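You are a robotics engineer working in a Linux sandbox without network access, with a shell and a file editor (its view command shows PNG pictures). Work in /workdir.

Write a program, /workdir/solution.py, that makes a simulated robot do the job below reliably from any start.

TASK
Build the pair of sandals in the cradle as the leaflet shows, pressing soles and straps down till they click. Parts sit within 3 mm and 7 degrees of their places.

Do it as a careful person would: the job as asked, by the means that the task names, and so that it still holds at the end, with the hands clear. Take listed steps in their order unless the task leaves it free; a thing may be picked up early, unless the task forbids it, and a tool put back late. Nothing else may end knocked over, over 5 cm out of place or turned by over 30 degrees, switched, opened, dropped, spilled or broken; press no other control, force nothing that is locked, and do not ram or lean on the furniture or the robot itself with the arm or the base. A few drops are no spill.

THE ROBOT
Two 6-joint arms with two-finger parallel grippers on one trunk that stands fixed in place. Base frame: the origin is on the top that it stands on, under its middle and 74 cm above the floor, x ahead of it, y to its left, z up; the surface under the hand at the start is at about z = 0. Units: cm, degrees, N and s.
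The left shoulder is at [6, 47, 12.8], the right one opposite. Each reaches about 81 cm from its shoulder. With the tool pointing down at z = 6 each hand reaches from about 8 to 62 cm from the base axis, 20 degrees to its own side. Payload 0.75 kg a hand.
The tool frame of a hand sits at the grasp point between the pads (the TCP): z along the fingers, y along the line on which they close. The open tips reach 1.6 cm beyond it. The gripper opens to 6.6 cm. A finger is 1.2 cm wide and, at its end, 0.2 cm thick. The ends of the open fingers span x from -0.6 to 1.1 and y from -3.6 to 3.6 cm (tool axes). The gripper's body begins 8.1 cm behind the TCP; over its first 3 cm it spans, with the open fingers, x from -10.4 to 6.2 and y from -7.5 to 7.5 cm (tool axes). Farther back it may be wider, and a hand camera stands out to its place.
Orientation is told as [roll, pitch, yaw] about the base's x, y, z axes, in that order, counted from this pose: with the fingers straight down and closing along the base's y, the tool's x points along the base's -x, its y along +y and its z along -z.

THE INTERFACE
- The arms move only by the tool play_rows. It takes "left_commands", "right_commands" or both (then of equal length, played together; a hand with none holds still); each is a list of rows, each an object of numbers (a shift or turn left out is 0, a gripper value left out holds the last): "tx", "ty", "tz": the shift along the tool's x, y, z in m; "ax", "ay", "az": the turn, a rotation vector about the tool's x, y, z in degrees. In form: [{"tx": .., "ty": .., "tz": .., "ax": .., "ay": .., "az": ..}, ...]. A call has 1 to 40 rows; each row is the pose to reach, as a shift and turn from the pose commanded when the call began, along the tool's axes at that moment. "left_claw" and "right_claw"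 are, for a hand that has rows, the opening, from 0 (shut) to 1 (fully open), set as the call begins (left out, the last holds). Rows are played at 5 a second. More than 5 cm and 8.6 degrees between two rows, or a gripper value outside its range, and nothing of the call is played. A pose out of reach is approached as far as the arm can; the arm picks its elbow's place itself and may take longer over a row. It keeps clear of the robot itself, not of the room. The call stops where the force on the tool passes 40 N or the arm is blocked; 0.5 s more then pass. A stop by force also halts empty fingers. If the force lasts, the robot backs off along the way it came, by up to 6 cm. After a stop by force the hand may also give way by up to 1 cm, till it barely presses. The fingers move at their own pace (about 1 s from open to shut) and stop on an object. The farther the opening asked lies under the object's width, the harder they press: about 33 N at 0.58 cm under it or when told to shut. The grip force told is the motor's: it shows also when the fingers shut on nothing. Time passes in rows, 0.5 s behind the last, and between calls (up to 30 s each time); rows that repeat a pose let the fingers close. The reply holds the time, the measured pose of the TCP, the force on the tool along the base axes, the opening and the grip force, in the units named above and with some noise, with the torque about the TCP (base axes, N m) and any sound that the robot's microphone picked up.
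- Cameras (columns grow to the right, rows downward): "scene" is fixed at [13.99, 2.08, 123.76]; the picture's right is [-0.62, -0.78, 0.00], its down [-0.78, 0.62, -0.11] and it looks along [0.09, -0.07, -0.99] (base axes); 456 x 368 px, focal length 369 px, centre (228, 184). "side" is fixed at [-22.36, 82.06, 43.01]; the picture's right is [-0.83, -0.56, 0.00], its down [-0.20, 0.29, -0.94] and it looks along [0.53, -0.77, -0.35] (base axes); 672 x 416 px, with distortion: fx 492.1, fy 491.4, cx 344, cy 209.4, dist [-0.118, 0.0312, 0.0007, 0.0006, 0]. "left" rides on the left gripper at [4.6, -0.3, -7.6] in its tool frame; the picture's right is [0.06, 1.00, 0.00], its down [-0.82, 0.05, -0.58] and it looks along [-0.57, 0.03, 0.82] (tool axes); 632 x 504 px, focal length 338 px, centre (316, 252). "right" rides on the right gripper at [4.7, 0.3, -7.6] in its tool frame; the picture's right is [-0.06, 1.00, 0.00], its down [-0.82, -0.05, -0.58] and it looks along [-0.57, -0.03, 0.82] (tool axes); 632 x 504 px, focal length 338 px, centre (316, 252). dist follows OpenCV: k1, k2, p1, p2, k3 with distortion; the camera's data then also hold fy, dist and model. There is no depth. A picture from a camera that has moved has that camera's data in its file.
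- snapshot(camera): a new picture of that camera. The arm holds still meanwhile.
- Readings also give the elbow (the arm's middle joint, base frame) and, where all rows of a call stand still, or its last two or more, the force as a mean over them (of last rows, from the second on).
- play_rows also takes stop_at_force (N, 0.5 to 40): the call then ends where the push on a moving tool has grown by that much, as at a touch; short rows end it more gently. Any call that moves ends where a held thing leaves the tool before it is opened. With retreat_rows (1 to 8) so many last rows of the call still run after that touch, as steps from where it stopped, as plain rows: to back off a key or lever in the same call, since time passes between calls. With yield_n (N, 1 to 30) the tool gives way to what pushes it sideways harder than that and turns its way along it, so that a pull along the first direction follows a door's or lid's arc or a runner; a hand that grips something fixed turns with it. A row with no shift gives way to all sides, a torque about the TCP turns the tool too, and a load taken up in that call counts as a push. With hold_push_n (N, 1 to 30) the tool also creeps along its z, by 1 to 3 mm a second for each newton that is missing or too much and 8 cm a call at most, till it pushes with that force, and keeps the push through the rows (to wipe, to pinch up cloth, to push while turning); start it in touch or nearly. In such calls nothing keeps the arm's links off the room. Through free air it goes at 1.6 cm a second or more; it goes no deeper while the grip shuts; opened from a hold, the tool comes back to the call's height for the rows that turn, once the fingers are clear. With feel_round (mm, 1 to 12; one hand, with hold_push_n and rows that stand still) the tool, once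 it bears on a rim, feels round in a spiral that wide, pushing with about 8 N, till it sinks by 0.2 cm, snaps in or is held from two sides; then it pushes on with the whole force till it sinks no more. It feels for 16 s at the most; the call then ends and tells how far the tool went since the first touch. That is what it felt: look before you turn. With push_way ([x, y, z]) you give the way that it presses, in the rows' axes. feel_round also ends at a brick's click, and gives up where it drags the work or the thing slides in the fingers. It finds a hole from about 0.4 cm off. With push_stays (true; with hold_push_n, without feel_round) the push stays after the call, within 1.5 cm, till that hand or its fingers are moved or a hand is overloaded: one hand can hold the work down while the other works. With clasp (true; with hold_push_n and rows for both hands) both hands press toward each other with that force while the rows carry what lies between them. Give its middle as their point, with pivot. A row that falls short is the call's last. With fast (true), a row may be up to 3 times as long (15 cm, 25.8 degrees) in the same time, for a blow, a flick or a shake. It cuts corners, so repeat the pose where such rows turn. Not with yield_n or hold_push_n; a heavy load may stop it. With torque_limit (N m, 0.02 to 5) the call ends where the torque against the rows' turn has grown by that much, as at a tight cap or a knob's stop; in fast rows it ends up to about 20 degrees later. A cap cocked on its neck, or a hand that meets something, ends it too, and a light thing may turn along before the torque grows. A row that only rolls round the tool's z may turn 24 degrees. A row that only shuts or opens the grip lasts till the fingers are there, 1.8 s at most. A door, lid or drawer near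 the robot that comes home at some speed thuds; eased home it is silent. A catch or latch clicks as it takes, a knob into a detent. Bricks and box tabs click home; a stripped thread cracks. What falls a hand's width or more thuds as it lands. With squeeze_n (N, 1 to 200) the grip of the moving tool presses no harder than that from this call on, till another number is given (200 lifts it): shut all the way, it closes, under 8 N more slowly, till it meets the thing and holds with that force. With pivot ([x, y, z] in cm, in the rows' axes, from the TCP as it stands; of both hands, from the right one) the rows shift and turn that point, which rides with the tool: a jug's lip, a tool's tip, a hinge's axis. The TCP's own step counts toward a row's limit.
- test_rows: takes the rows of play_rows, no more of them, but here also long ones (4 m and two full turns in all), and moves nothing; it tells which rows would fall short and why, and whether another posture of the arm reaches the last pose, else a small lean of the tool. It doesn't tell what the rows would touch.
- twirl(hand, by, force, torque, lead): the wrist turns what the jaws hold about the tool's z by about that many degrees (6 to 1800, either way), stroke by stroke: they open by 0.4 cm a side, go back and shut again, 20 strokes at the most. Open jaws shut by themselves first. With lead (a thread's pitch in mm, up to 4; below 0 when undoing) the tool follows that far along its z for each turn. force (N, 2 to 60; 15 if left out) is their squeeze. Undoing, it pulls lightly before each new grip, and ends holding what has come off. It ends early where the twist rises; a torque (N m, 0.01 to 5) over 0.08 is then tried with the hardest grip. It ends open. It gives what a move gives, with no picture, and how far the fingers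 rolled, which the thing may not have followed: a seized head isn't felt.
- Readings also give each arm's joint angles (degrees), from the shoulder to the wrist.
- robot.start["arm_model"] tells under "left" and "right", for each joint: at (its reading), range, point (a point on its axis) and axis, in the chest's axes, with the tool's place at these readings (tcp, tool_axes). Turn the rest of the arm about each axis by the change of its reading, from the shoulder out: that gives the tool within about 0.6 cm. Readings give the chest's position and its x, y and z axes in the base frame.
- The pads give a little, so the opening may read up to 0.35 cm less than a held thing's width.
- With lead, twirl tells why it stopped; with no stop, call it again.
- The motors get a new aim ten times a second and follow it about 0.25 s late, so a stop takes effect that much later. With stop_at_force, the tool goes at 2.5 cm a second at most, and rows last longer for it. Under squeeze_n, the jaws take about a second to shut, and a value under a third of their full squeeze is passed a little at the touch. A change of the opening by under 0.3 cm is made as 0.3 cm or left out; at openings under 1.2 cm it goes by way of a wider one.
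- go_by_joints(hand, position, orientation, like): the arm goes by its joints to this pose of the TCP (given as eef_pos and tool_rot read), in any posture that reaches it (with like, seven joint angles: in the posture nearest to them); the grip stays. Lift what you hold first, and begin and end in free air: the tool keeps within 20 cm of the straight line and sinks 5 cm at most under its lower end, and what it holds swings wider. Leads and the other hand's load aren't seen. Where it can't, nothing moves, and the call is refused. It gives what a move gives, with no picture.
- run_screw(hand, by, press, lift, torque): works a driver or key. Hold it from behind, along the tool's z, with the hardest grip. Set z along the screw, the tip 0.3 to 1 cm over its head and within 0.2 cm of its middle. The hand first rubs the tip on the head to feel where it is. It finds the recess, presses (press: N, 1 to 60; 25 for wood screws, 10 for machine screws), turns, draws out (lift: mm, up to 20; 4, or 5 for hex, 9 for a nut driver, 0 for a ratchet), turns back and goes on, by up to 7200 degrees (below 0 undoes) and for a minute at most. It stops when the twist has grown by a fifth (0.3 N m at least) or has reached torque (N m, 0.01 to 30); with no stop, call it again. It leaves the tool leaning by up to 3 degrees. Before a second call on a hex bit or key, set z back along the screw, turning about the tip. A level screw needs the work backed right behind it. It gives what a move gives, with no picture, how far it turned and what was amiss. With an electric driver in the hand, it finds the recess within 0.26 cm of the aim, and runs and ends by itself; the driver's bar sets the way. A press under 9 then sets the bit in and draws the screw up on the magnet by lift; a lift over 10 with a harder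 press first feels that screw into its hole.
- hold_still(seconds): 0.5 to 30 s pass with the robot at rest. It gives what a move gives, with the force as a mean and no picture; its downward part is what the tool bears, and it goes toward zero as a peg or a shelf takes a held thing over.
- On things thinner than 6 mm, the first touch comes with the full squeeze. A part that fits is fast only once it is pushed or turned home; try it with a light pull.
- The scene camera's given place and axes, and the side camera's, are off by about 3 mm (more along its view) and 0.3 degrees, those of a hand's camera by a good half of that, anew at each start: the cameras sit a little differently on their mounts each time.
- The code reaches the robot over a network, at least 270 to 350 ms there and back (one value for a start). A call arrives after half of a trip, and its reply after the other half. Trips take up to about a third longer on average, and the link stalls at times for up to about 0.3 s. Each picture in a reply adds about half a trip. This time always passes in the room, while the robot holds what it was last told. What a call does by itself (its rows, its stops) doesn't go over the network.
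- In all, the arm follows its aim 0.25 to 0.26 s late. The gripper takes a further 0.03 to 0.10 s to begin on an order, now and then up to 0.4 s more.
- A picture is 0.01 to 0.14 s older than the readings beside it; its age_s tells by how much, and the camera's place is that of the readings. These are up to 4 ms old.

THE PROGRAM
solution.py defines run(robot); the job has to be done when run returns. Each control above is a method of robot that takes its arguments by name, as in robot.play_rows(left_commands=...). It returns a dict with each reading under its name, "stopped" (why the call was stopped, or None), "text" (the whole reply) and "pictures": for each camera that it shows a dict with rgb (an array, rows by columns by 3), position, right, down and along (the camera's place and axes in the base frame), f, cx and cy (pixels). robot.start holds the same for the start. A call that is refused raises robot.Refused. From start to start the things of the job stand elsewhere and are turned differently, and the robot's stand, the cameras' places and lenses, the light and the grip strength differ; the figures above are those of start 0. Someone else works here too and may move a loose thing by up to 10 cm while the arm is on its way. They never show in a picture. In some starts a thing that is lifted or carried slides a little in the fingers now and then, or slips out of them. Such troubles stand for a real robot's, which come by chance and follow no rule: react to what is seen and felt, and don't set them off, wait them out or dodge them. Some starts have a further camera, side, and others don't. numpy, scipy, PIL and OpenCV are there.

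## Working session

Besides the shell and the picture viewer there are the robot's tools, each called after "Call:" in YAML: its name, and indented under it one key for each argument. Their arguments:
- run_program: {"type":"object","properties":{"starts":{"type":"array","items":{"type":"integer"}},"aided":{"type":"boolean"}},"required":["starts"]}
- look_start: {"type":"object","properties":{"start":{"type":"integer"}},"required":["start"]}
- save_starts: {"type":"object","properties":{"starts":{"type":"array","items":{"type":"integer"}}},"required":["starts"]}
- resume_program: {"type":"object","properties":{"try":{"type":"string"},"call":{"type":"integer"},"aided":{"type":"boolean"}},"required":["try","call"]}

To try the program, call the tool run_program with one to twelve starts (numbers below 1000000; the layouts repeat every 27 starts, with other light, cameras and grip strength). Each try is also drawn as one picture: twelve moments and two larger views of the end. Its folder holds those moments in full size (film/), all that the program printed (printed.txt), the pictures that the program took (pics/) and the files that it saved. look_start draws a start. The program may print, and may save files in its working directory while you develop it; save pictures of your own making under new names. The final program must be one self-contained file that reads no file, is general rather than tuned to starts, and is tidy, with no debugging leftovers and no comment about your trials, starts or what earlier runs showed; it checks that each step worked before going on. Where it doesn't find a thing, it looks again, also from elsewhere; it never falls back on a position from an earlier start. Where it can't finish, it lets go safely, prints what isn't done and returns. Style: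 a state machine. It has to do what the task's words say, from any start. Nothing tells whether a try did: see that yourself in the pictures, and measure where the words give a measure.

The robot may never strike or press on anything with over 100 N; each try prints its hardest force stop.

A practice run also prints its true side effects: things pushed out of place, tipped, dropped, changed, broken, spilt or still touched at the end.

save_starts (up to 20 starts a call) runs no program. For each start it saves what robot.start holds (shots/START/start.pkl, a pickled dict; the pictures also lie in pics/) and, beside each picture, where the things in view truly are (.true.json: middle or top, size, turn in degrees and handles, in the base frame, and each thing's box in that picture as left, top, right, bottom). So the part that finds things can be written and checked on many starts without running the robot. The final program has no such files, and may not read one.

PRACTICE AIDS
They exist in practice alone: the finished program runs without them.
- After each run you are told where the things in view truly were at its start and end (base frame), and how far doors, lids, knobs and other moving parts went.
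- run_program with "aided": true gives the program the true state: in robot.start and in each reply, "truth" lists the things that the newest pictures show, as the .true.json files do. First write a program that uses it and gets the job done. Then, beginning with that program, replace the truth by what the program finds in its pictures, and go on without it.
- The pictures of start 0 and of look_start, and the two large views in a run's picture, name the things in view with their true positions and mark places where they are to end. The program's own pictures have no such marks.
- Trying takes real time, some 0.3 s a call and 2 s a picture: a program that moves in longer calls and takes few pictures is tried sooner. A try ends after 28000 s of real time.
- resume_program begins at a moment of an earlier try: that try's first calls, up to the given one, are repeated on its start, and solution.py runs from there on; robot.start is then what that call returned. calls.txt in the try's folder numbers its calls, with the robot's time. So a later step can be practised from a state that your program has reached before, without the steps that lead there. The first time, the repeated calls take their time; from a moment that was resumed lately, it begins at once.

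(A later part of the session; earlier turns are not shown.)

View /workdir/pics/grid0.png

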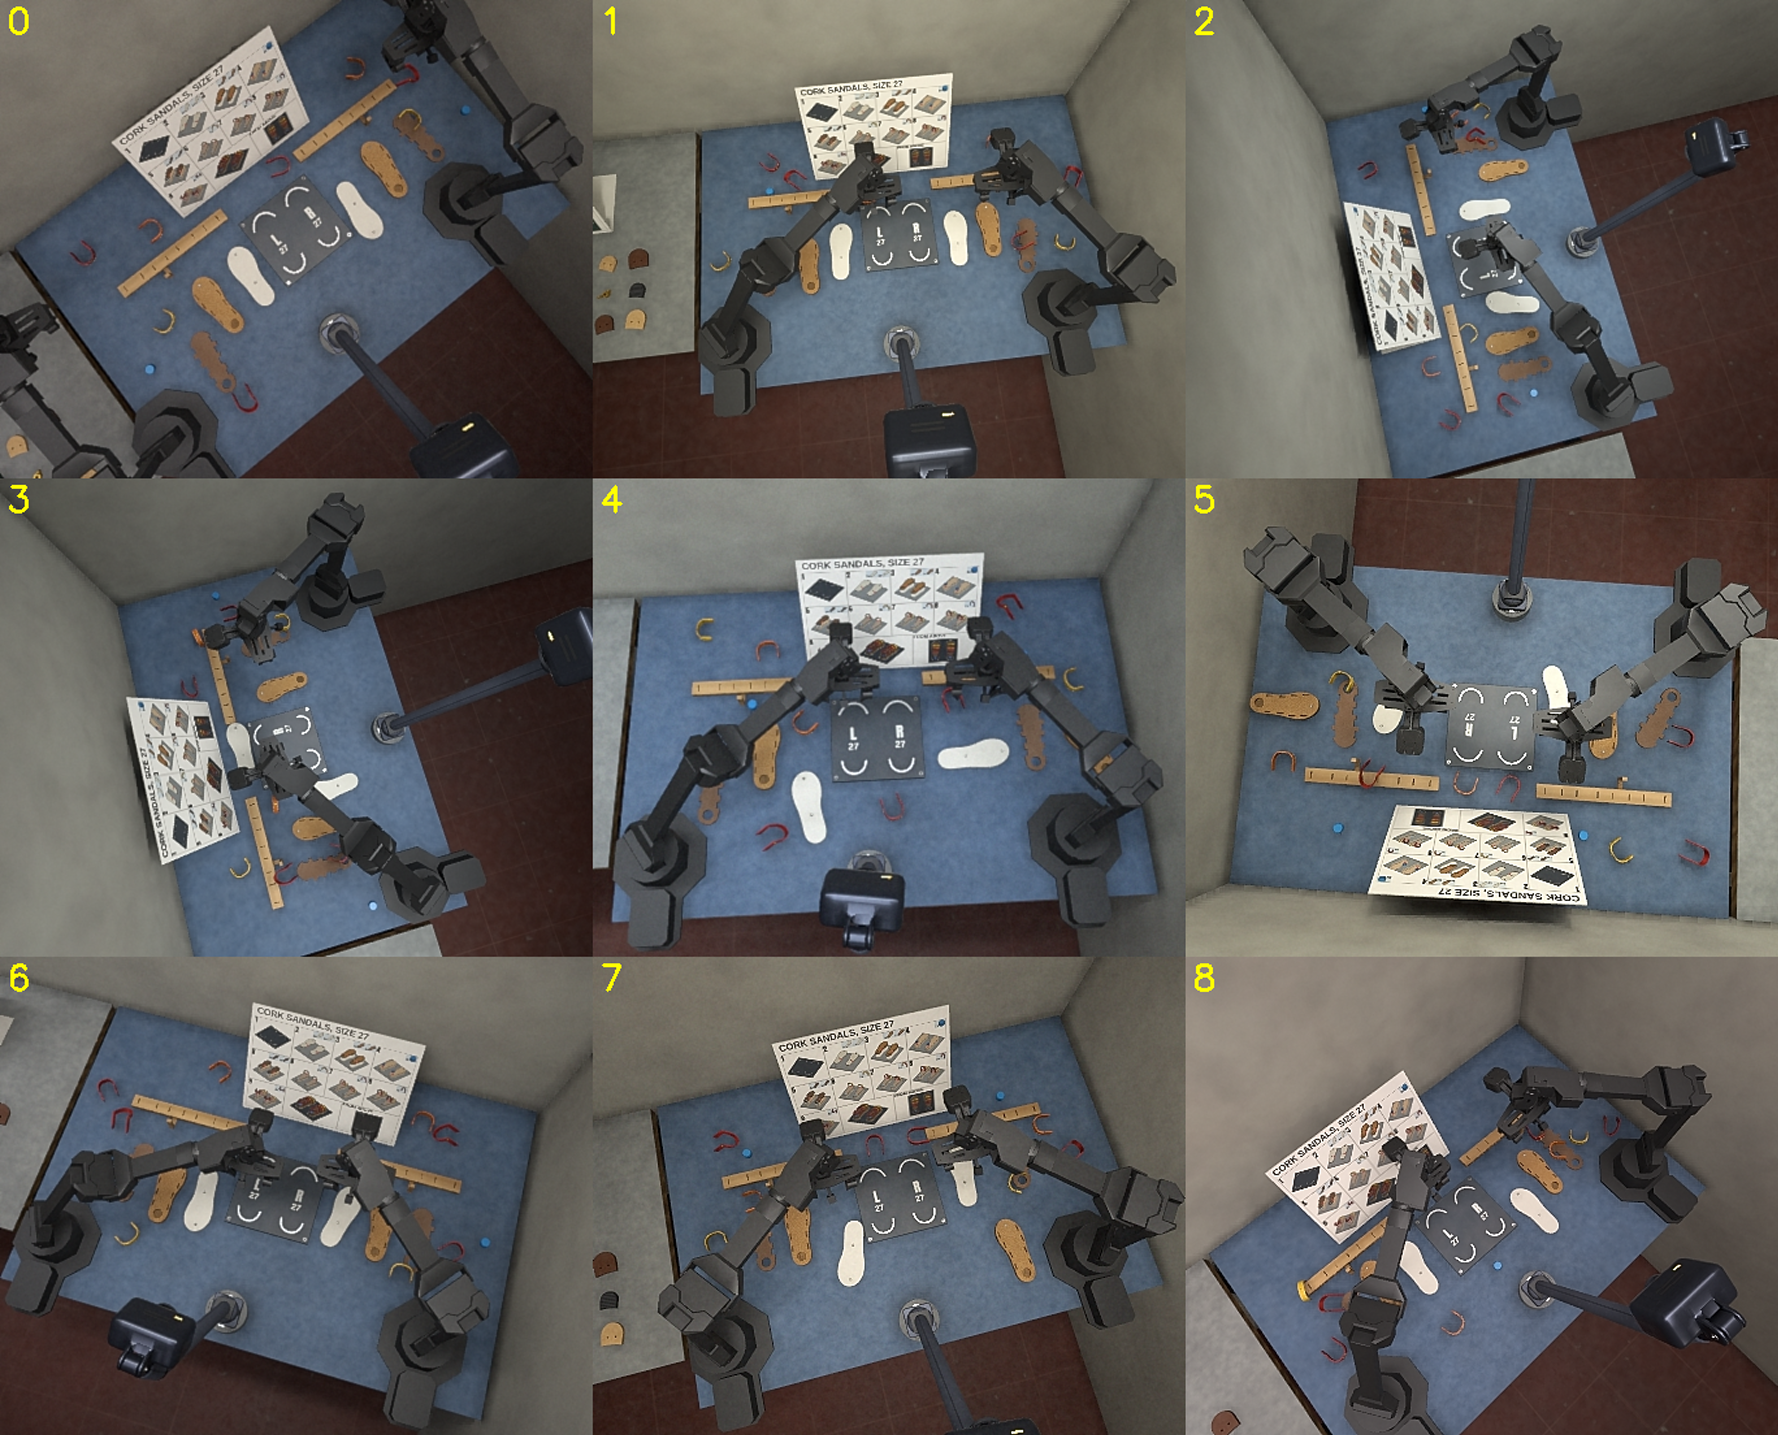

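View /workdir/pics/grid1.png

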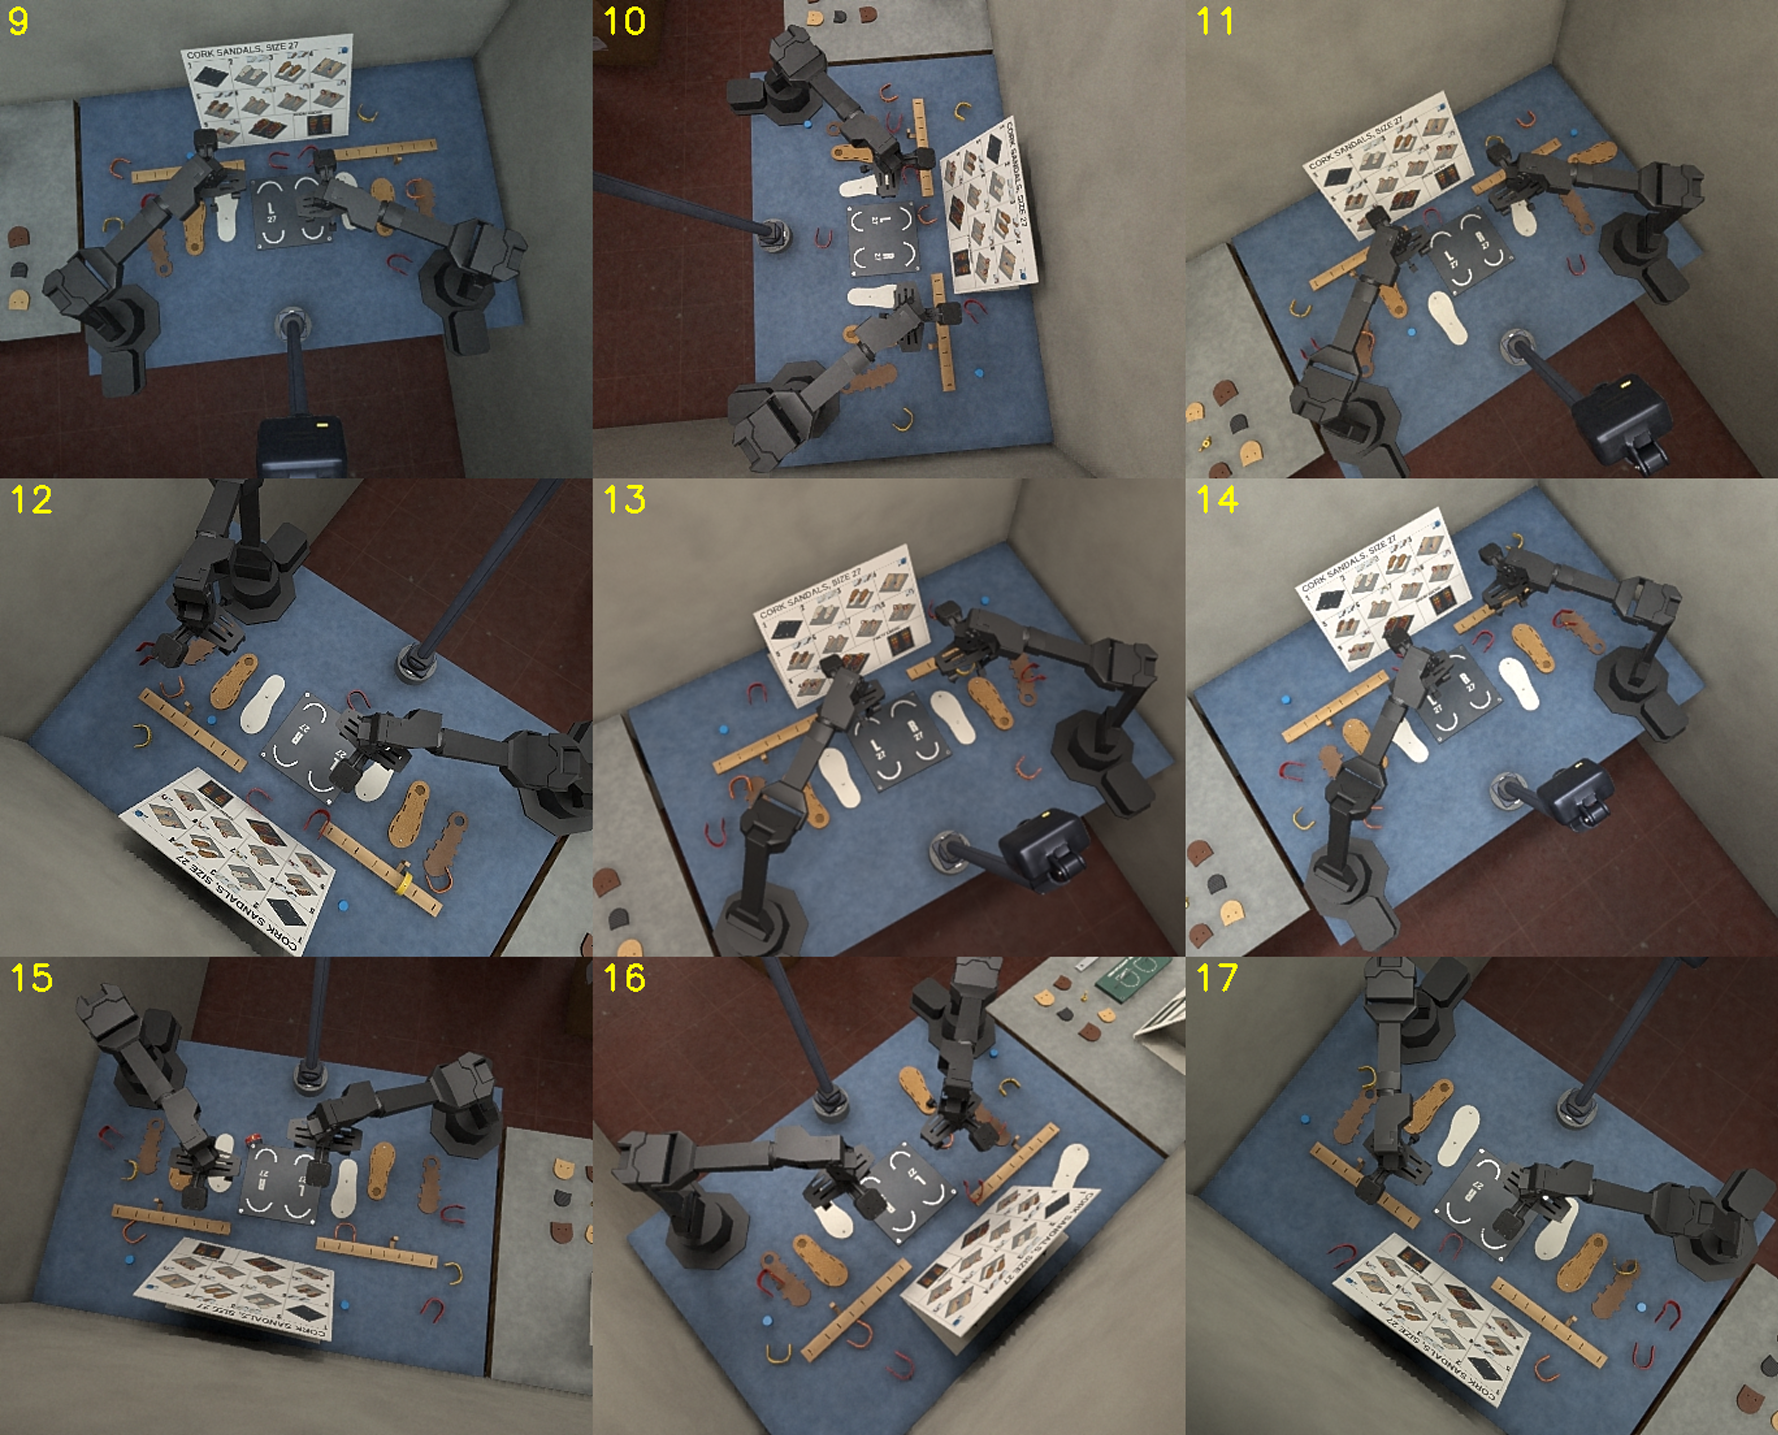

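View /workdir/pics/grid2.png

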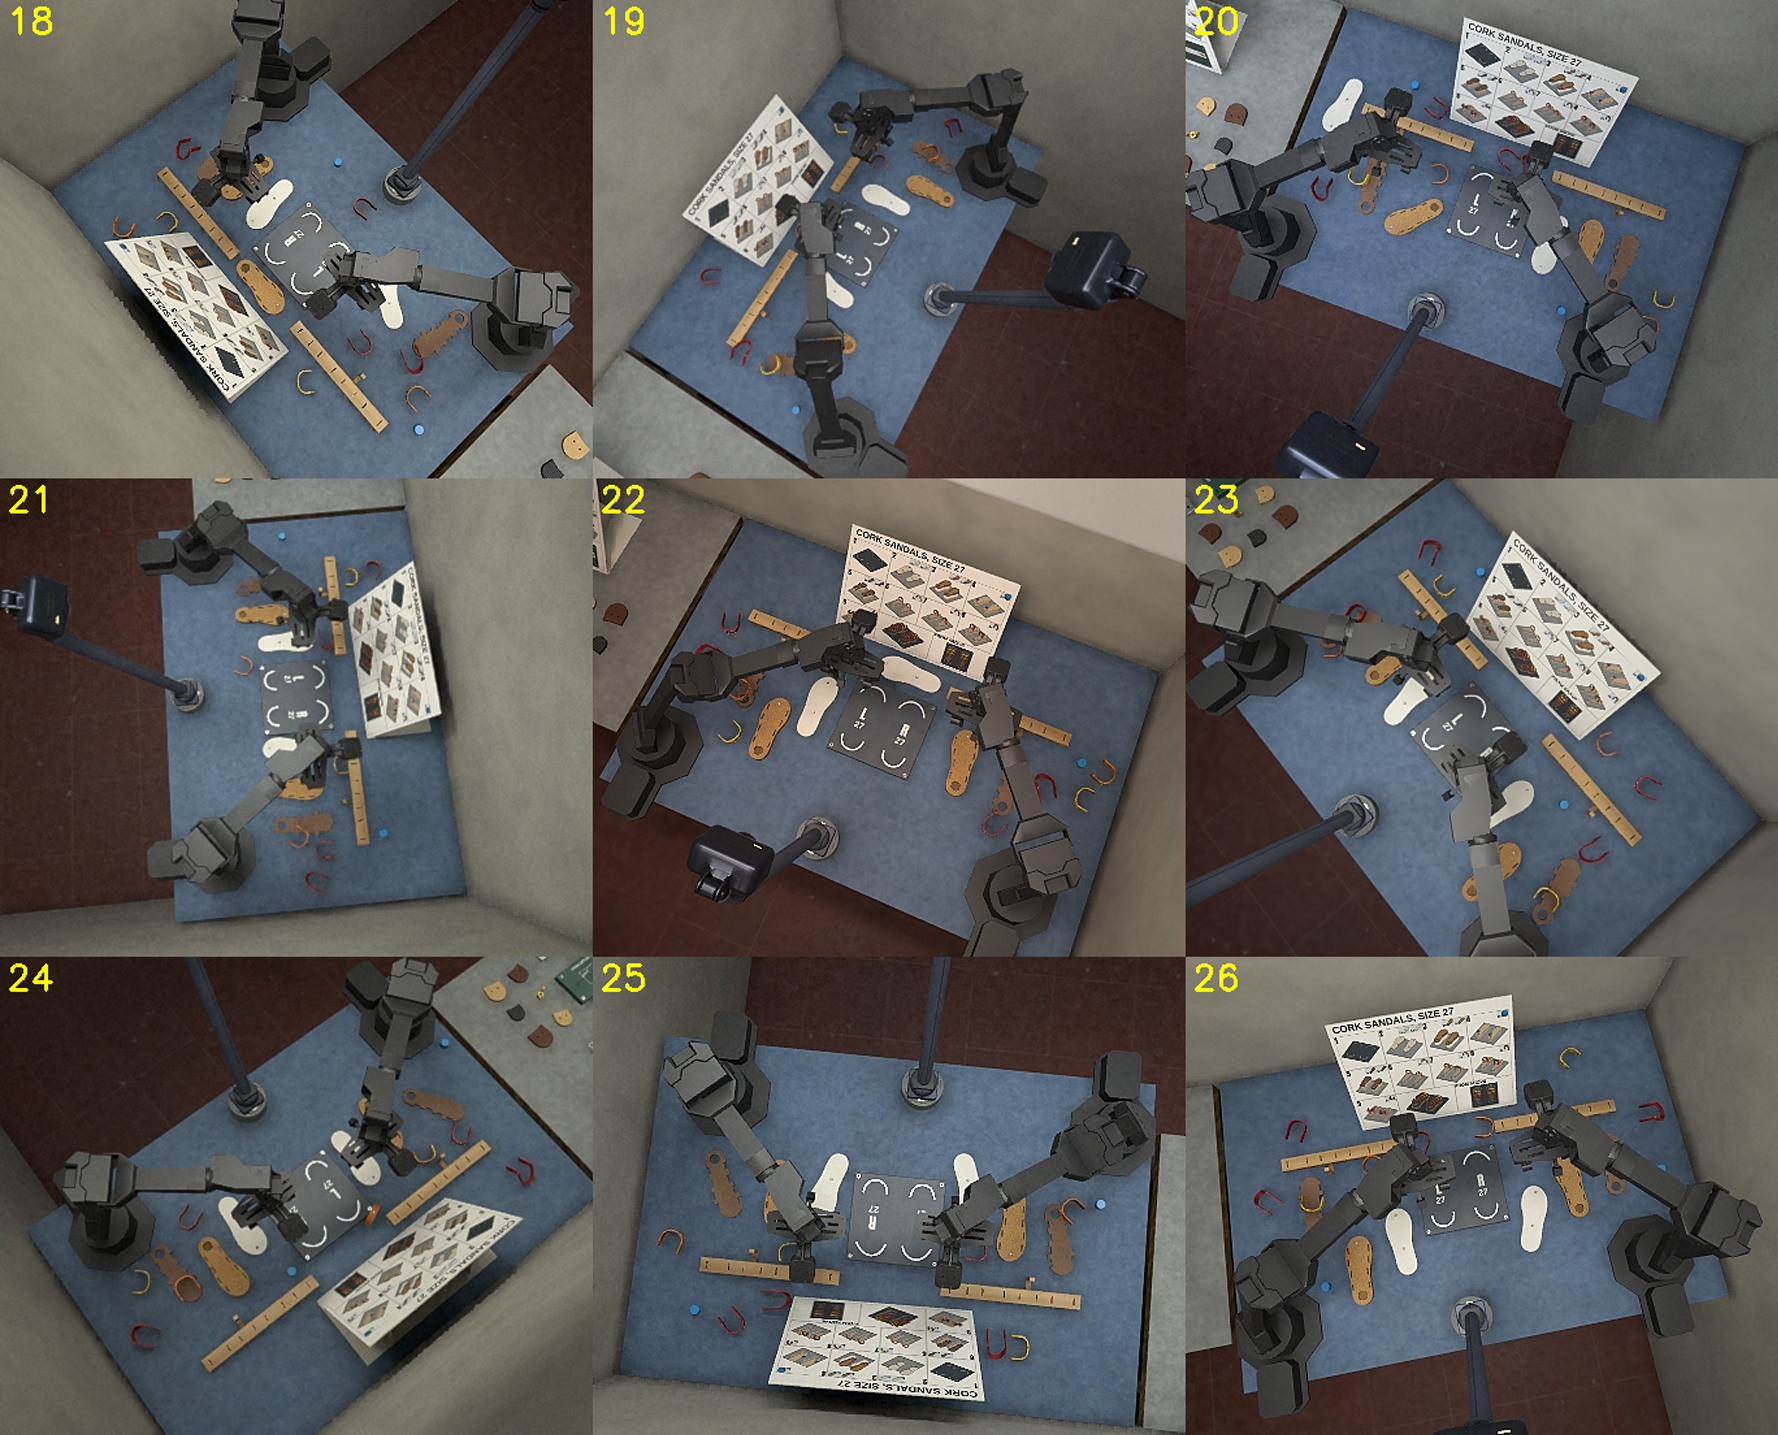

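```bash
cd /workdir; cat > tab.py <<'E'
import json,glob,pickle,sys
def things(s):
    T={}
    for f in glob.glob(f'shots/{s}/pics/*.true.json'):
        for t in json.load(open(f))['things']:
            T[(t['name'],tuple(t['centre']))]=t
    return [T[k] for k in sorted(T)]
if __name__=='__main__':
  from collections import defaultdict
  D=defaultdict(list)
  for s in range(27):
    for t in things(s): D[t['name']].append((s,t))
  for n in D:
    print('==',n,len(D[n]), set(tuple(t['size']) for s,t in D[n]), set(k for s,t in D[n] for k in t))
    print('; '.join(f"{s}:{t['centre'][0]:.0f},{t['centre'][1]:.0f},{t['centre'][2]} y{t['yaw']:.0f}"+(f" t{t['tilt']}" if t['tilt'] not in (0,) or 'strap' in n else '') for s,t in D[n]))
E
python3 tab.py
```

```text
== ankle strap 54 {(1.6, 4.7, 5.8)} {'tilt', 'box', 'foot_top_z', 'size', 'yaw', 'name', 'centre'}
0:43,-15,0.8 y-165 t90; 0:56,39,0.8 y138 t90; 1:26,-40,1.6 y77 t105; 1:60,35,0.8 y133 t90; 2:54,43,0.8 y50 t90; 2:63,-43,0.8 y107 t90; 3:26,32,1.4 y-90 t84; 3:38,-51,0.8 y131 t90; 4:15,-6,0.8 y159 t90; 4:41,-22,0.8 y-21 t90; 5:32,44,0.8 y39 t90; 5:47,2,0.8 y59 t90; 6:30,-49,0.8 y-104 t90; 6:48,50,0.8 y-52 t90; 7:48,-13,0.8 y-12 t90; 7:48,-0,0.8 y-98 t90; 8:24,50,0.8 y158 t90; 8:35,-34,1.3 y27 t84; 9:48,-1,0.8 y41 t90; 9:48,-10,0.8 y-102 t90; 10:14,-1,0.8 y-142 t90; 10:42,17,0.8 y6 t90; 11:10,-28,0.8 y69 t90; 11:47,1,0.8 y-102 t90; 12:16,-7,0.8 y-162 t90; 12:52,-12,0.8 y134 t90; 13:62,24,0.8 y-109 t90; 13:62,-33,0.8 y93 t90; 14:40,-20,0.8 y-163 t90; 14:47,3,0.8 y125 t90; 15:22,-13,2.9 y32 t0; 15:60,42,0.8 y60 t90; 16:36,29,1.5 y177 t90; 16:64,-33,0.8 y-28 t90; 17:40,49,0.8 y-68 t90; 17:46,-5,0.8 y133 t90; 18:12,-2,0.8 y179 t90; 18:38,24,0.8 y-9 t90; 19:39,-32,0.8 y-89 t90; 19:65,28,0.8 y-63 t90; 20:48,-6,0.8 y16 t90; 20:54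,17,0.8 y-160 t90; 21:36,-48,0.8 y132 t90; 21:60,36,0.8 y20 t90; 22:20,-38,1.1 y-176 t96; 22:43,46,0.8 y107 t90; 23:31,41,1.2 y108 t89; 23:58,-40,0.8 y22 t90; 24:16,-30,0.8 y-161 t90; 24:41,39,0.8 y-100 t90; 25:38,16,0.8 y-3 t90; 25:60,-39,0.8 y-48 t90; 26:47,5,0.8 y-118 t90; 26:56,37,0.8 y-116 t90
== heel cushion 52 {(2.3, 2.3, 1.6)} {'tilt', 'box', 'foot_top_z', 'size', 'yaw', 'name', 'centre'}
0:22,42,0.8 y-6; 0:24,-63,0.8 y-152; 1:50,35,0.8 y-11; 2:28,41,0.8 y85; 2:39,-60,0.8 y-167; 3:20,49,0.8 y-8; 3:42,-58,0.8 y58; 4:42,27,0.8 y-40; 4:52,-41,0.8 y145; 5:57,21,0.8 y-31; 5:60,-39,0.8 y-60; 6:29,42,0.8 y90; 6:34,-57,0.8 y-147; 7:53,-38,0.8 y160; 7:54,34,0.8 y-36; 8:12,3,0.8 y-65; 8:47,-43,0.8 y20; 9:21,-52,0.8 y177; 9:52,24,0.8 y150; 10:56,-44,0.8 y-105; 11:20,23,0.8 y52; 11:47,-54,0.8 y-131; 12:42,-34,0.8 y29; 12:59,18,0.8 y-163; 13:56,36,0.8 y-63; 13:58,-46,0.8 y67; 14:26,-57,0.8 y-48; 14:57,36,0.8 y-41; 15:60,-40,0.8 y-123; 15:62,19,0.8 y-146; 16:19,48,0.8 y71; 16:35,-50,0.8 y-130; 17:31,42,0.8 y-170; 17:43,-54,0.8 y-121; 18:8,-17,0.8 y-42; 18:41,48,0.8 y22; 19:21,47,0.8 y-169; 19:40,-50,0.8 y-5; 20:12,-34,0.8 y173; 20:59,26,0.8 y-17; 21:33,51,0.8 y-88; 21:53,-45,0.8 y10; 22:40,23,0.8 y0; 22:43,-52,0.8 y176; 23:40,-30,0.8 y143; 23:63,29,0.8 y38; 24:19,53,0.8 y-87; 24:42,-18,0.8 y16; 25:24,45,0.8 y-86; 25:58,-48,0.8 y21; 26:14,34,0.8 y160; 26:28,-56,0.8 y-1
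== heel strap 53 {(5.2, 4.4, 5.2)} {'tilt', 'box', 'foot_top_z', 'size', 'yaw', 'name', 'centre'}
0:2,28,0.9 y0 t45; 0:41,-57,0.9 y57 t45; 1:45,-59,0.9 y161 t45; 1:54,28,0.9 y-123 t45; 2:25,-45,1.4 y175 t42; 2:36,42,0.9 y129 t45; 3:43,33,1.6 y-173 t30; 3:57,-30,0.9 y-84 t45; 4:10,22,0.9 y112 t45; 4:67,-39,0.9 y-132 t45; 5:46,-32,1.6 y159 t30; 5:60,48,0.9 y-112 t45; 6:41,42,0.9 y178 t45; 6:60,-42,0.9 y-83 t45; 7:33,-53,0.9 y119 t45; 7:59,39,0.9 y84 t45; 8:21,-53,0.9 y-50 t45; 8:34,44,0.9 y-125 t45; 9:13,-32,0.9 y-119 t45; 9:39,36,0.9 y-96 t45; 10:39,35,0.9 y75 t45; 10:57,-27,0.9 y-51 t45; 11:30,50,0.9 y17 t45; 12:38,-58,0.9 y-37 t45; 12:47,3,1.0 y-6 t49; 13:31,-45,1.2 y-97 t38; 13:32,48,0.9 y-12 t45; 14:32,-42,1.2 y-110 t52; 14:38,45,0.9 y-130 t45; 15:26,-54,0.9 y61 t45; 15:33,45,0.9 y96 t45; 16:28,-43,1.1 y-7 t49; 16:45,11,1.6 y140 t30; 17:28,48,0.9 y10 t45; 17:64,-25,0.9 y-28 t45; 18:30,35,1.0 y-102 t49; 18:38,-48,0.9 y-173 t45; 19:24,-56,0.9 y152 t45; 19:43,42,0.9 y93 t45; 20:22,39,0.9 y11 t45; 20:48,-13,0.9 y-145 t45; 21:33,-57,0.9 y-28 t45; 21:43,14,0.9 y86 t45; 22:32,47,0.9 y-81 t45; 22:33,-46,0.9 y-141 t45; 23:38,-43,0.9 y-15 t45; 23:57,42,0.9 y-160 t45; 24:33,-55,0.9 y39 t45; 24:58,44,0.9 y176 t45; 25:54,-29,0.9 y-80 t45; 25:59,23,0.9 y-176 t45; 26:38,47,0.9 y-135 t45; 26:43,-57,0.9 y75 t45
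== left cork midsole 27 {(17.2, 6.8, 1.8)} {'tilt', 'box', 'foot_top_z', 'size', 'yaw', 'name', 'centre'}
0:24,20,0.9 y5; 1:26,25,0.9 y3; 2:30,24,0.9 y2; 3:29,23,0.9 y-4; 4:29,24,0.9 y-1; 5:30,25,0.9 y-2; 6:25,25,0.9 y-1; 7:29,25,0.9 y-4; 8:29,30,0.9 y2; 9:31,25,0.9 y-2; 10:27,25,0.9 y-4; 11:33,23,0.9 y-1; 12:32,20,0.9 y11; 13:29,25,0.9 y10; 14:33,25,0.9 y6; 15:24,24,0.9 y177; 16:13,22,0.9 y166; 17:30,24,0.9 y-1; 18:47,-4,0.9 y90; 19:24,24,0.9 y-3; 20:23,12,0.9 y135; 21:24,24,0.9 y-5; 22:20,23,0.9 y2; 23:31,25,0.9 y0; 24:26,24,0.9 y-8; 25:31,25,0.9 y0; 26:16,25,0.9 y-1
== left footbed 27 {(17.1, 6.7, 0.7)} {'tilt', 'box', 'foot_top_z', 'size', 'yaw', 'name', 'centre'}
0:14,29,0.4 y-4; 1:26,37,0.4 y-4; 2:28,34,0.4 y-1; 3:31,35,0.4 y0; 4:22,36,0.4 y-4; 5:27,39,0.4 y-28; 6:28,35,0.4 y-5; 7:30,34,0.4 y0; 8:26,40,0.4 y0; 9:26,36,0.4 y12; 10:26,35,0.4 y5; 11:24,37,0.4 y-20; 12:33,31,0.4 y5; 13:32,36,0.4 y-7; 14:31,35,0.4 y0; 15:26,38,0.4 y2; 16:33,30,0.4 y-6; 17:31,35,0.4 y0; 18:20,36,0.4 y-4; 19:28,37,0.4 y26; 20:28,27,0.4 y7; 21:25,35,0.4 y12; 22:31,34,0.4 y7; 23:27,39,0.4 y-14; 24:30,39,0.4 y32; 25:33,36,0.4 y14; 26:34,36,0.4 y1
== left outsole 27 {(17.2, 6.8, 1.6)} {'tilt', 'box', 'foot_top_z', 'size', 'yaw', 'name', 'centre'}
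0:25,8,0.8 y-3; 1:29,15,0.8 y-5; 2:27,13,0.8 y-18; 3:22,13,0.8 y5; 4:16,13,0.8 y12; 5:24,13,0.8 y19; 6:26,15,0.8 y-176; 7:20,12,0.8 y163; 8:27,20,0.8 y-4; 9:34,15,0.8 y-4; 10:28,14,0.8 y5; 11:18,12,0.8 y1; 12:28,8,0.8 y0; 13:30,15,0.8 y0; 14:29,14,0.8 y7; 15:31,15,0.8 y0; 16:58,35,0.8 y109; 17:27,14,0.8 y8; 18:24,20,0.8 y-120; 19:31,13,0.8 y-7; 20:46,43,0.8 y171; 21:31,15,0.8 y0; 22:31,15,0.8 y0; 23:28,15,0.8 y9; 24:29,13,0.8 y0; 25:23,14,0.8 y18; 26:22,14,0.8 y4
== middle strap 54 {(1.6, 5.4, 4.8)} {'tilt', 'box', 'foot_top_z', 'size', 'yaw', 'name', 'centre'}
0:50,21,0.8 y147 t90; 0:52,-48,0.8 y104 t90; 1:46,5,0.8 y48 t90; 1:59,-38,0.8 y-137 t90; 2:29,-53,0.8 y-94 t90; 2:57,26,0.8 y-123 t90; 3:40,13,2.4 y170 t0; 3:50,-45,2.4 y11 t0; 4:37,15,0.8 y17 t90; 4:57,24,0.8 y-119 t90; 5:44,-54,0.8 y63 t90; 5:47,-9,0.8 y-143 t90; 6:62,22,0.8 y-164 t90; 6:63,-35,0.8 y-125 t90; 7:40,35,1.2 y-2 t91; 7:42,-47,0.8 y-37 t90; 8:8,22,0.8 y70 t90; 8:26,-34,1.5 y47 t90; 9:34,-39,1.3 y82 t103; 9:51,46,0.8 y-65 t90; 10:38,45,0.8 y77 t90; 10:46,3,0.8 y82 t90; 11:25,36,1.5 y-172 t89; 11:60,-44,0.8 y70 t90; 12:41,34,1.1 y24 t96; 12:42,-47,0.8 y-64 t90; 13:9,-29,0.8 y-9 t90; 13:40,38,1.2 y76 t91; 14:15,33,0.8 y-72 t90; 14:42,-51,0.8 y-70 t90; 15:43,16,0.8 y-1 t90; 15:52,-41,0.8 y65 t90; 16:29,16,0.8 y-88 t90; 16:52,-35,0.8 y-97 t90; 17:38,-34,0.8 y-108 t90; 17:57,32,0.8 y-153 t90; 18:36,42,0.8 y144 t90; 18:65,-41,0.8 y-88 t90; 19:26,-43,1.5 y169 t90; 19:48,2,0.8 y-89 t90; 20:16,-58,0.8 y159 t90; 20:37,10,0.8 y168 t90; 21:17,8,0.8 y-156 t90; 21:29,-44,1.2 y-127 t90; 22:27,35,1.5 y120 t90; 22:42,-59,0.8 y130 t90; 23:21,38,1.2 y-154 t87; 23:58,-26,0.8 y43 t90; 24:29,-41,1.5 y-127 t90; 24:43,6,2.4 y24 t0; 25:26,38,1.2 y111 t86; 25:42,-56,0.8 y42 t90; 26:43,19,0.8 y-74 t90; 26:48,-12,0.8 y138 t90
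== right cork midsole 27 {(17.2, 6.8, 1.8)} {'tilt', 'foot_top_z', 'size', 'yaw', 'name', 'centre'}
0:25,-36,0.9 y-5; 1:31,-31,0.9 y0; 2:18,-32,0.9 y-4; 3:28,-22,0.9 y5; 4:27,-54,0.9 y28; 5:30,-55,0.9 y90; 6:31,-31,0.9 y0; 7:11,-29,0.9 y6; 8:24,-25,0.9 y-1; 9:30,-30,0.9 y-5; 10:27,-31,0.9 y-7; 11:37,-54,0.9 y-103; 12:31,-36,0.9 y0; 13:29,-30,0.9 y2; 14:30,-30,0.9 y-1; 15:30,-31,0.9 y-5; 16:32,-31,0.9 y5; 17:21,-31,0.9 y-5; 18:30,-30,0.9 y-2; 19:19,-31,0.9 y-1; 20:31,-36,0.9 y0; 21:29,-30,0.9 y-5; 22:31,-25,0.9 y7; 23:16,-31,0.9 y1; 24:31,-31,0.9 y0; 25:29,-32,0.9 y5; 26:28,-31,0.9 y5
== right footbed 27 {(17.1, 6.7, 0.7)} {'tilt', 'foot_top_z', 'size', 'yaw', 'name', 'centre'}
0:26,-49,0.4 y5; 1:25,-41,0.4 y-12; 2:26,-43,0.4 y-11; 3:30,-39,0.4 y7; 4:31,-41,0.4 y0; 5:31,-40,0.4 y1; 6:31,-41,0.4 y0; 7:34,-38,0.4 y-10; 8:26,-36,0.4 y0; 9:29,-42,0.4 y-8; 10:25,-43,0.4 y10; 11:24,-39,0.4 y-6; 12:26,-48,0.4 y-22; 13:32,-42,0.4 y-22; 14:26,-45,0.4 y5; 15:27,-42,0.4 y0; 16:29,-40,0.4 y-1; 17:34,-45,0.4 y4; 18:32,-40,0.4 y3; 19:24,-43,0.4 y-10; 20:30,-46,0.4 y-5; 21:31,-41,0.4 y-2; 22:31,-38,0.4 y1; 23:25,-44,0.4 y15; 24:25,-41,0.4 y3; 25:28,-45,0.4 y24; 26:32,-44,0.4 y-6
== right outsole 27 {(17.2, 6.8, 1.6)} {'tilt', 'box', 'foot_top_z', 'size', 'yaw', 'name', 'centre'}
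0:21,-24,0.8 y175; 1:29,-20,0.8 y-2; 2:28,-20,0.8 y-6; 3:46,-6,0.8 y-89; 4:27,-26,0.8 y-85; 5:28,-28,0.8 y-25; 6:31,-20,0.8 y-12; 7:33,-22,0.8 y-4; 8:17,-16,0.8 y2; 9:33,-20,0.8 y1; 10:29,-20,0.8 y-4; 11:34,-24,0.8 y162; 12:31,-26,0.8 y5; 13:31,-20,0.8 y1; 14:23,-20,0.8 y-7; 15:29,-21,0.8 y3; 16:23,-21,0.8 y-4; 17:23,-20,0.8 y-171; 18:30,-20,0.8 y8; 19:31,-21,0.8 y0; 20:29,-26,0.8 y175; 21:30,-19,0.8 y173; 22:48,-4,0.8 y88; 23:28,-21,0.8 y-7; 24:25,-21,0.8 y-3; 25:26,-20,0.8 y-17; 26:21,-20,0.8 y-18
== toe strap 54 {(1.6, 5.5, 4.0)} {'tilt', 'box', 'foot_top_z', 'size', 'yaw', 'name', 'centre'}
0:29,33,0.8 y53 t90; 0:32,-50,1.5 y58 t90; 1:24,-52,0.8 y8 t90; 1:30,51,0.8 y64 t90; 2:20,-55,0.8 y64 t90; 2:42,19,0.8 y5 t90; 3:22,-43,1.2 y-118 t95; 3:55,28,0.8 y-42 t90; 4:45,-52,0.8 y-48 t90; 4:64,40,0.8 y-67 t90; 5:23,-41,1.2 y-116 t91; 5:60,30,0.8 y153 t90; 6:12,30,0.8 y86 t90; 6:21,-38,1.2 y154 t82; 7:28,-35,1.2 y134 t92; 7:32,46,0.8 y-144 t90; 8:25,-42,0.8 y-20 t90; 8:42,47,2.0 y69 t0; 9:34,48,0.8 y-160 t90; 9:59,-29,0.8 y-7 t90; 10:34,-55,0.8 y166 t90; 10:61,37,0.8 y-7 t90; 11:43,48,0.8 y-27 t90; 11:58,-30,0.8 y163 t90; 12:47,27,2.0 y91 t0; 12:56,-46,0.8 y-19 t90; 13:28,37,1.5 y96 t90; 13:42,-30,0.8 y42 t90; 14:25,49,0.8 y-53 t90; 14:61,-46,0.8 y59 t90; 15:35,-46,1.2 y-52 t83; 15:49,47,0.8 y-42 t90; 16:30,42,0.8 y14 t90; 16:42,-52,0.8 y166 t90; 17:24,-48,1.2 y-160 t95; 17:25,33,1.4 y-105 t82; 18:54,21,0.8 y169 t90; 18:55,-35,0.8 y30 t90; 19:34,41,1.3 y11 t84; 19:58,-37,0.8 y-113 t90; 20:25,-60,0.8 y33 t90; 20:28,31,1.2 y89 t91; 21:43,-25,0.8 y30 t90; 21:53,34,0.8 y-156 t90; 22:16,32,0.8 y90 t90; 22:34,-56,0.8 y-71 t90; 23:23,-44,1.4 y146 t83; 23:53,32,0.8 y25 t90; 24:22,-48,0.8 y-105 t90; 24:40,27,0.8 y-176 t90; 25:42,-27,0.8 y39 t90; 25:59,29,0.8 y-61 t90; 26:35,35,1.5 y-141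 t90; 26:63,-39,0.8 y-117 t90
== sandal leaflet 3 {(42.0, 19.3, 26.5)} {'tilt', 'box', 'foot_top_z', 'size', 'yaw', 'name', 'centre'}
1:62,-0,13.3 y-90; 10:62,-0,13.3 y-90; 11:62,3,13.3 y-90
```

```bash
cd /workdir; cat > solution.py <<'E'
import numpy as np, os, sys, time, pickle
def run(robot):
    print(os.getcwd(), os.listdir('.'), os.path.exists('/workdir/tab.py'), os.cpu_count())
    print([a for a in dir(robot) if not a.startswith('_')])
    print(robot.start.get('truth')[:2])
    def show(r):
        print(r['text'], list(r['pictures']), [k for k in r])
    t=time.time()
    r=robot.play_rows(left_commands=[{'tz':-0.02}]); show(r); print(time.time()-t)
    # leaflet
    for pos,rot in [([42,12,22],[0,-30,0]),([45,10,16],[0,-30,0]),([44,-2,20],[0,-30,0]),([44,-10,20],[0,-30,0])]:
        try:
            r=robot.go_by_joints(hand='left',position=pos,orientation=rot)
        except robot.Refused as e:
            print('refused',e); continue
        print(r['text'])
        t=time.time(); r=robot.snapshot(camera='left'); print(time.time()-t)
    show(r)
    r=robot.test_rows(left_commands=[{'tz':-0.02},{'tx':-0.9}]); print(r)
E
```

```text
(no output)
```

Call:
run_program:
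  starts: [0]
  aided: true

```text
start 0: the program ran to its end; ended at 6 s after 8 calls; force stops 0; side effects: none; picture: runs/003_start0/film.png
truly, at the start (base frame, cm): left outsole middle [25.0, 8.5, 0.8], turned -3.0 degrees; heel cushion middle [22.3, 42.5, 0.8], turned -6.0 degrees; right outsole middle [21.1, -24.1, 0.8], turned 175.0 degrees; heel cushion middle [24.3, -63.4, 0.8], turned -152.0 degrees; left cork midsole middle [24.4, 19.6, 0.9], turned 5.0 degrees; left footbed middle [13.8, 29.2, 0.4], turned -4.0 degrees; heel strap middle [1.5, 28.0, 0.9], turned 0.0 degrees; ankle strap middle [56.3, 38.8, 0.8], turned 138.0 degrees; middle strap middle [50.5, 21.3, 0.8], turned 147.0 degrees; toe strap middle [29.3, 32.6, 0.8], turned 53.0 degrees; right cork midsole middle [25.4, -36.2, 0.9], turned -5.0 degrees; right footbed middle [26.4, -49.3, 0.4], turned 5.0 degrees; heel strap middle [41.2, -57.1, 0.9], turned 57.0 degrees; ankle strap middle [43.3, -15.0, 0.8], turned -165.0 degrees; middle strap middle [51.7, -47.8, 0.8], turned 104.0 degrees; toe strap middle [31.5, -50.3, 1.5], turned 58.0 degrees
truly, at the end (base frame, cm): left outsole middle [25.0, 8.5, 0.8], turned -3.0 degrees; heel cushion middle [22.3, 42.5, 0.8], turned -6.0 degrees; right outsole middle [21.1, -24.1, 0.8], turned 175.0 degrees; heel cushion middle [24.3, -63.4, 0.8], turned -152.0 degrees; left cork midsole middle [24.4, 19.6, 0.9], turned 5.0 degrees; left footbed middle [13.8, 29.2, 0.4], turned -4.0 degrees; heel strap middle [1.5, 28.0, 0.9], turned 0.0 degrees; ankle strap middle [56.3, 38.8, 0.8], turned 138.0 degrees; middle strap middle [50.5, 21.3, 0.8], turned 147.0 degrees; toe strap middle [29.3, 32.6, 0.8], turned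 53.0 degrees; right cork midsole middle [25.4, -36.2, 0.9], turned -5.0 degrees; right footbed middle [26.4, -49.3, 0.4], turned 5.0 degrees; heel strap middle [41.2, -57.1, 0.9], turned 57.0 degrees; ankle strap middle [43.3, -15.0, 0.8], turned -165.0 degrees; middle strap middle [51.7, -47.8, 0.8], turned 104.0 degrees; toe strap middle [31.5, -50.3, 1.5], turned 58.0 degrees
xt', 'taken', 'truth', 'pictures']
{'stopped': None, 'text': 'left hand would fall short: row 2 (row 2: the arm is stretched; short by 77.6 cm and 0.0 degrees; no clear posture reaches the last pose from here)', 'left hand would fall short': 'row 2 (row 2: the arm is stretched; short by 77.6 cm and 0.0 degrees; no clear posture reaches the last pose from here)', 'truth': [{'name': 'left outsole', 'centre': [25.0, 8.5, 0.8], 'size': [17.2, 6.8, 1.6], 'yaw': -3.0, 'tilt': 0, 'foot_top_z': [0.0, 1.6]}, {'name': 'heel cushion', 'centre': [22.3, 42.5, 0.8], 'size': [2.3, 2.3, 1.6], 'yaw': -6.0, 'tilt': 0, 'foot_top_z': [0.0, 1.6]}, {'name': 'right outsole', 'centre': [21.1, -24.1, 0.8], 'size': [17.2, 6.8, 1.6], 'yaw': 175.0, 'tilt': 0, 'foot_top_z': [0.0, 1.6]}, {'name': 'heel cushion', 'centre': [24.3, -63.4, 0.8], 'size': [2.3, 2.3, 1.6], 'yaw': -152.0, 'tilt': 0, 'foot_top_z': [0.0, 1.6]}, {'name': 'left cork midsole', 'centre': [24.4, 19.6, 0.9], 'size': [17.2, 6.8, 1.8], 'yaw': 5.0, 'tilt': 0, 'foot_top_z': [0.0, 1.8]}, {'name': 'left footbed', 'centre': [13.8, 29.2, 0.4], 'size': [17.1, 6.7, 0.7], 'yaw': -4.0, 'tilt': 0, 'foot_top_z': [0.0, 0.7]}, {'name': 'heel strap', 'centre': [1.5, 28.0, 0.9], 'size': [5.2, 4.4, 5.2], 'yaw': 0.0, 'tilt': 45, 'foot_top_z': [-2.8, 4.5]}, {'name': 'ankle strap', 'centre': [56.3, 38.8, 0.8], 'size': [1.6, 4.7, 5.8], 'yaw': 138.0, 'tilt': 90, 'foot_top_z': [0.0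, 1.6]}, {'name': 'middle strap', 'centre': [50.5, 21.3, 0.8], 'size': [1.6, 5.4, 4.8], 'yaw': 147.0, 'tilt': 90, 'foot_top_z': [0.0, 1.6]}, {'name': 'toe strap', 'centre': [29.3, 32.6, 0.8], 'size': [1.6, 5.5, 4.0], 'yaw': 53.0, 'tilt': 90, 'foot_top_z': [0.0, 1.6]}, {'name': 'right cork midsole', 'centre': [25.4, -36.2, 0.9], 'size': [17.2, 6.8, 1.8], 'yaw': -5.0, 'tilt': 0, 'foot_top_z': [0.0, 1.8]}, {'name': 'right footbed', 'centre': [26.4, -49.3, 0.4], 'size': [17.1, 6.7, 0.7], 'yaw': 5.0, 'tilt': 0, 'foot_top_z': [0.0, 0.7]}, {'name': 'heel strap', 'centre': [41.2, -57.1, 0.9], 'size': [5.2, 4.4, 5.2], 'yaw': 57.0, 'tilt': 45, 'foot_top_z': [-2.8, 4.5]}, {'name': 'ankle strap', 'centre': [43.3, -15.0, 0.8], 'size': [1.6, 4.7, 5.8], 'yaw': -165.0, 'tilt': 90, 'foot_top_z': [0.0, 1.6]}, {'name': 'middle strap', 'centre': [51.7, -47.8, 0.8], 'size': [1.6, 5.4, 4.8], 'yaw': 104.0, 'tilt': 90, 'foot_top_z': [0.0, 1.6]}, {'name': 'toe strap', 'centre': [31.5, -50.3, 1.5], 'size': [1.6, 5.5, 4.0], 'yaw': 58.0, 'tilt': 90, 'foot_top_z': [0.7, 2.3]}], 'pictures': {}}
```

```bash
cd /workdir; ls -R runs/003_start0 | head -50; cut -c1-400 runs/003_start0/printed.txt | head -70; cat runs/003_start0/calls.txt | cut -c1-300
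```

```text
runs/003_start0:
calls.txt
film
film.png
pics
printed.txt
solution.py

runs/003_start0/film:
00_0s.png
01_0s.png
02_0s.png
03_5s.png
04_5s.png
05_5s.png
06_5s.png
07_5s.png
08_5s.png
09_6s.png
10_6s.png
11_6s.png

runs/003_start0/pics:
000_left.json
000_left.png
000_right.json
000_right.png
000_scene.json
000_scene.png
000_side.json
000_side.png
003_left.json
003_left.png
005_left.json
005_left.png
/workdir/runs/003_start0 ['.link', 'solution.py', 'printed.txt', 'pics'] True 2
['Refused', 'start']
[{'name': 'left outsole', 'centre': [25.0, 8.5, 0.8], 'size': [17.2, 6.8, 1.6], 'yaw': -3.0, 'tilt': 0, 'foot_top_z': [0.0, 1.6]}, {'name': 'heel cushion', 'centre': [22.3, 42.5, 0.8], 'size': [2.3, 2.3, 1.6], 'yaw': -6.0, 'tilt': 0, 'foot_top_z': [0.0, 1.6]}]
t: 0.9
left_eef_pos: [39.44, 46.86, 30.04]
left_tool_rot: [0.0, 1.1, 0.1]
left_contact_force: [-4.7, -0.6, -4.1]
left_wrist_torque: [0.05, -0.08, 0.03]
left_opening: 6.6
left_finger_force: 0.1
left_joint angles: [0.2, -2.5, 0.0, 79.0, 0.1, 104.6, 0.3]
left_elbow: [10.61, 46.99, 43.0]
right_eef_pos: [38.38, -46.46, 28.76]
right_tool_rot: [-0.3, 1.1, 0.0]
right_contact_force: [-0.1, -0.3, -0.3]
right_wrist_torque: [0.04, -0.01, 0.07]
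right_opening: 6.6
right_finger_force: 0.1
right_joint angles: [1.1, -5.1, 0.0, 84.5, -0.3, 101.7, 1.0]
right_elbow: [9.31, -46.92, 43.2]
left joints allow a turn about the tool's z of: [170.0, -170.0]
chest position: [-0.01, -0.01, 12.8]
chest axes: [[1.0, 0.0, 0.0], [0.0, 1.0, 0.0], [0.0, 0.0, 1.0]] [] ['stopped', 'text', 't', 'left_eef_pos', 'left_tool_rot', 'left_contact_force', 'left_wrist_torque', 'left_opening', 'left_finger_force', 'left_joint angles', 'left_elbow', 'right_eef_pos', 'right_tool_rot', 'right_contact_force', 'right_wrist_torque', 'right_opening', 'right_finger_force', 'right_joint angles', 'right_elbow', "lef
0.42044782638549805
t: 3.0
left_eef_pos: [41.71, 12.3, 20.95]
left_tool_rot: [1.5, -28.6, -0.9]
left_contact_force: [-4.1, 6.6, -0.6]
left_wrist_torque: [0.1, 0.11, -0.05]
left_opening: 6.6
left_finger_force: 0.1
left_joint angles: [53.3, 15.6, 0.0, 77.4, -24.6, 71.5, 57.4]
left_elbow: [14.29, 35.91, 40.09]
right_eef_pos: [38.37, -46.46, 28.76]
right_tool_rot: [-0.3, 1.1, 0.0]
right_contact_force: [1.0, 0.9, 0.2]
right_wrist_torque: [0.04, -0.04, 0.02]
right_opening: 6.6
right_finger_force: 0.0
right_joint angles: [1.1, -5.1, 0.0, 84.5, -0.3, 101.7, 1.0]
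right_elbow: [9.31, -46.92, 43.2]
chest position: [-0.01, -0.01, 12.8]
chest axes: [[1.0, 0.0, 0.0], [0.0, 1.0, 0.0], [0.0, 0.0, 1.0]]
0.5795819759368896
t: 4.6
left_eef_pos: [44.48, 10.23, 14.91]
left_tool_rot: [1.6, -28.6, -1.3]
left_contact_force: [-4.6, 7.0, -1.0]
left_wrist_torque: [0.09, 0.09, -0.03]
left_opening: 6.6
left_finger_force: 0.1
left_joint angles: [52.1, 23.7, 0.0, 76.7, -25.5, 64.3, 59.2]
left_elbow: [16.79, 33.18, 37.9]
right_eef_pos: [38.38, -46.46, 28.76]
right_tool_rot: [-0.3, 1.1, 0.0]
right_contact_force: [0.3, -0.2, -0.7]
right_wrist_torque: [0.02, -0.03, 0.08]
right_opening: 6.6
right_finger_force: 0.0
right_joint angles: [1.1, -5.1, 0.0, 84.5, -0.3, 101.7, 1.0]
right_elbow: [9.31, -46.92, 43.2]
chest position: [-0.01, -0.01, 12.8]
chest axes: [[1.0, 0.0, 0.0], [0.0, 1.0, 0.0], [0.0, 0.0, 1.0]]
0.6076979637145996
refused it found no way there; nothing moved
refused it found no way there; nothing moved
taken ['left'] ['stopped', 'text', 'taken', 'truth', 'pictures']
{'stopped': None, 'text': 'left hand would fall short: row 2 (row 2: the arm is stretched; short by 77.6 cm and 0.0 degrees; no clear posture reaches the last pose from here)', 'left hand would fall short': 'row 2 (row 2: the arm is stretched; short by 77.6 cm and 0.0 degrees; no clear posture reaches the last pose from here)', 'truth': [{'name': 'left outsole', 'centre': [25.0, 8.5, 0.8], 'size':
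1 0.9 s play_rows
2 3.0 s go_by_joints
3 3.2 s snapshot
4 4.6 s go_by_joints
5 4.9 s snapshot
6 5.9 s test_rows
```

```bash
cd /workdir; python3 -c "
import cv2,numpy as np
a=[cv2.rotate(cv2.imread(f'runs/003_start0/pics/00{i}_left.png'),cv2.ROTATE_180) for i in (3,5)]
cv2.imwrite('pics/a.png',cv2.resize(np.hstack(a),None,fx=1.5,fy=1.5,interpolation=cv2.INTER_CUBIC))"
```

```text
(no output)
```

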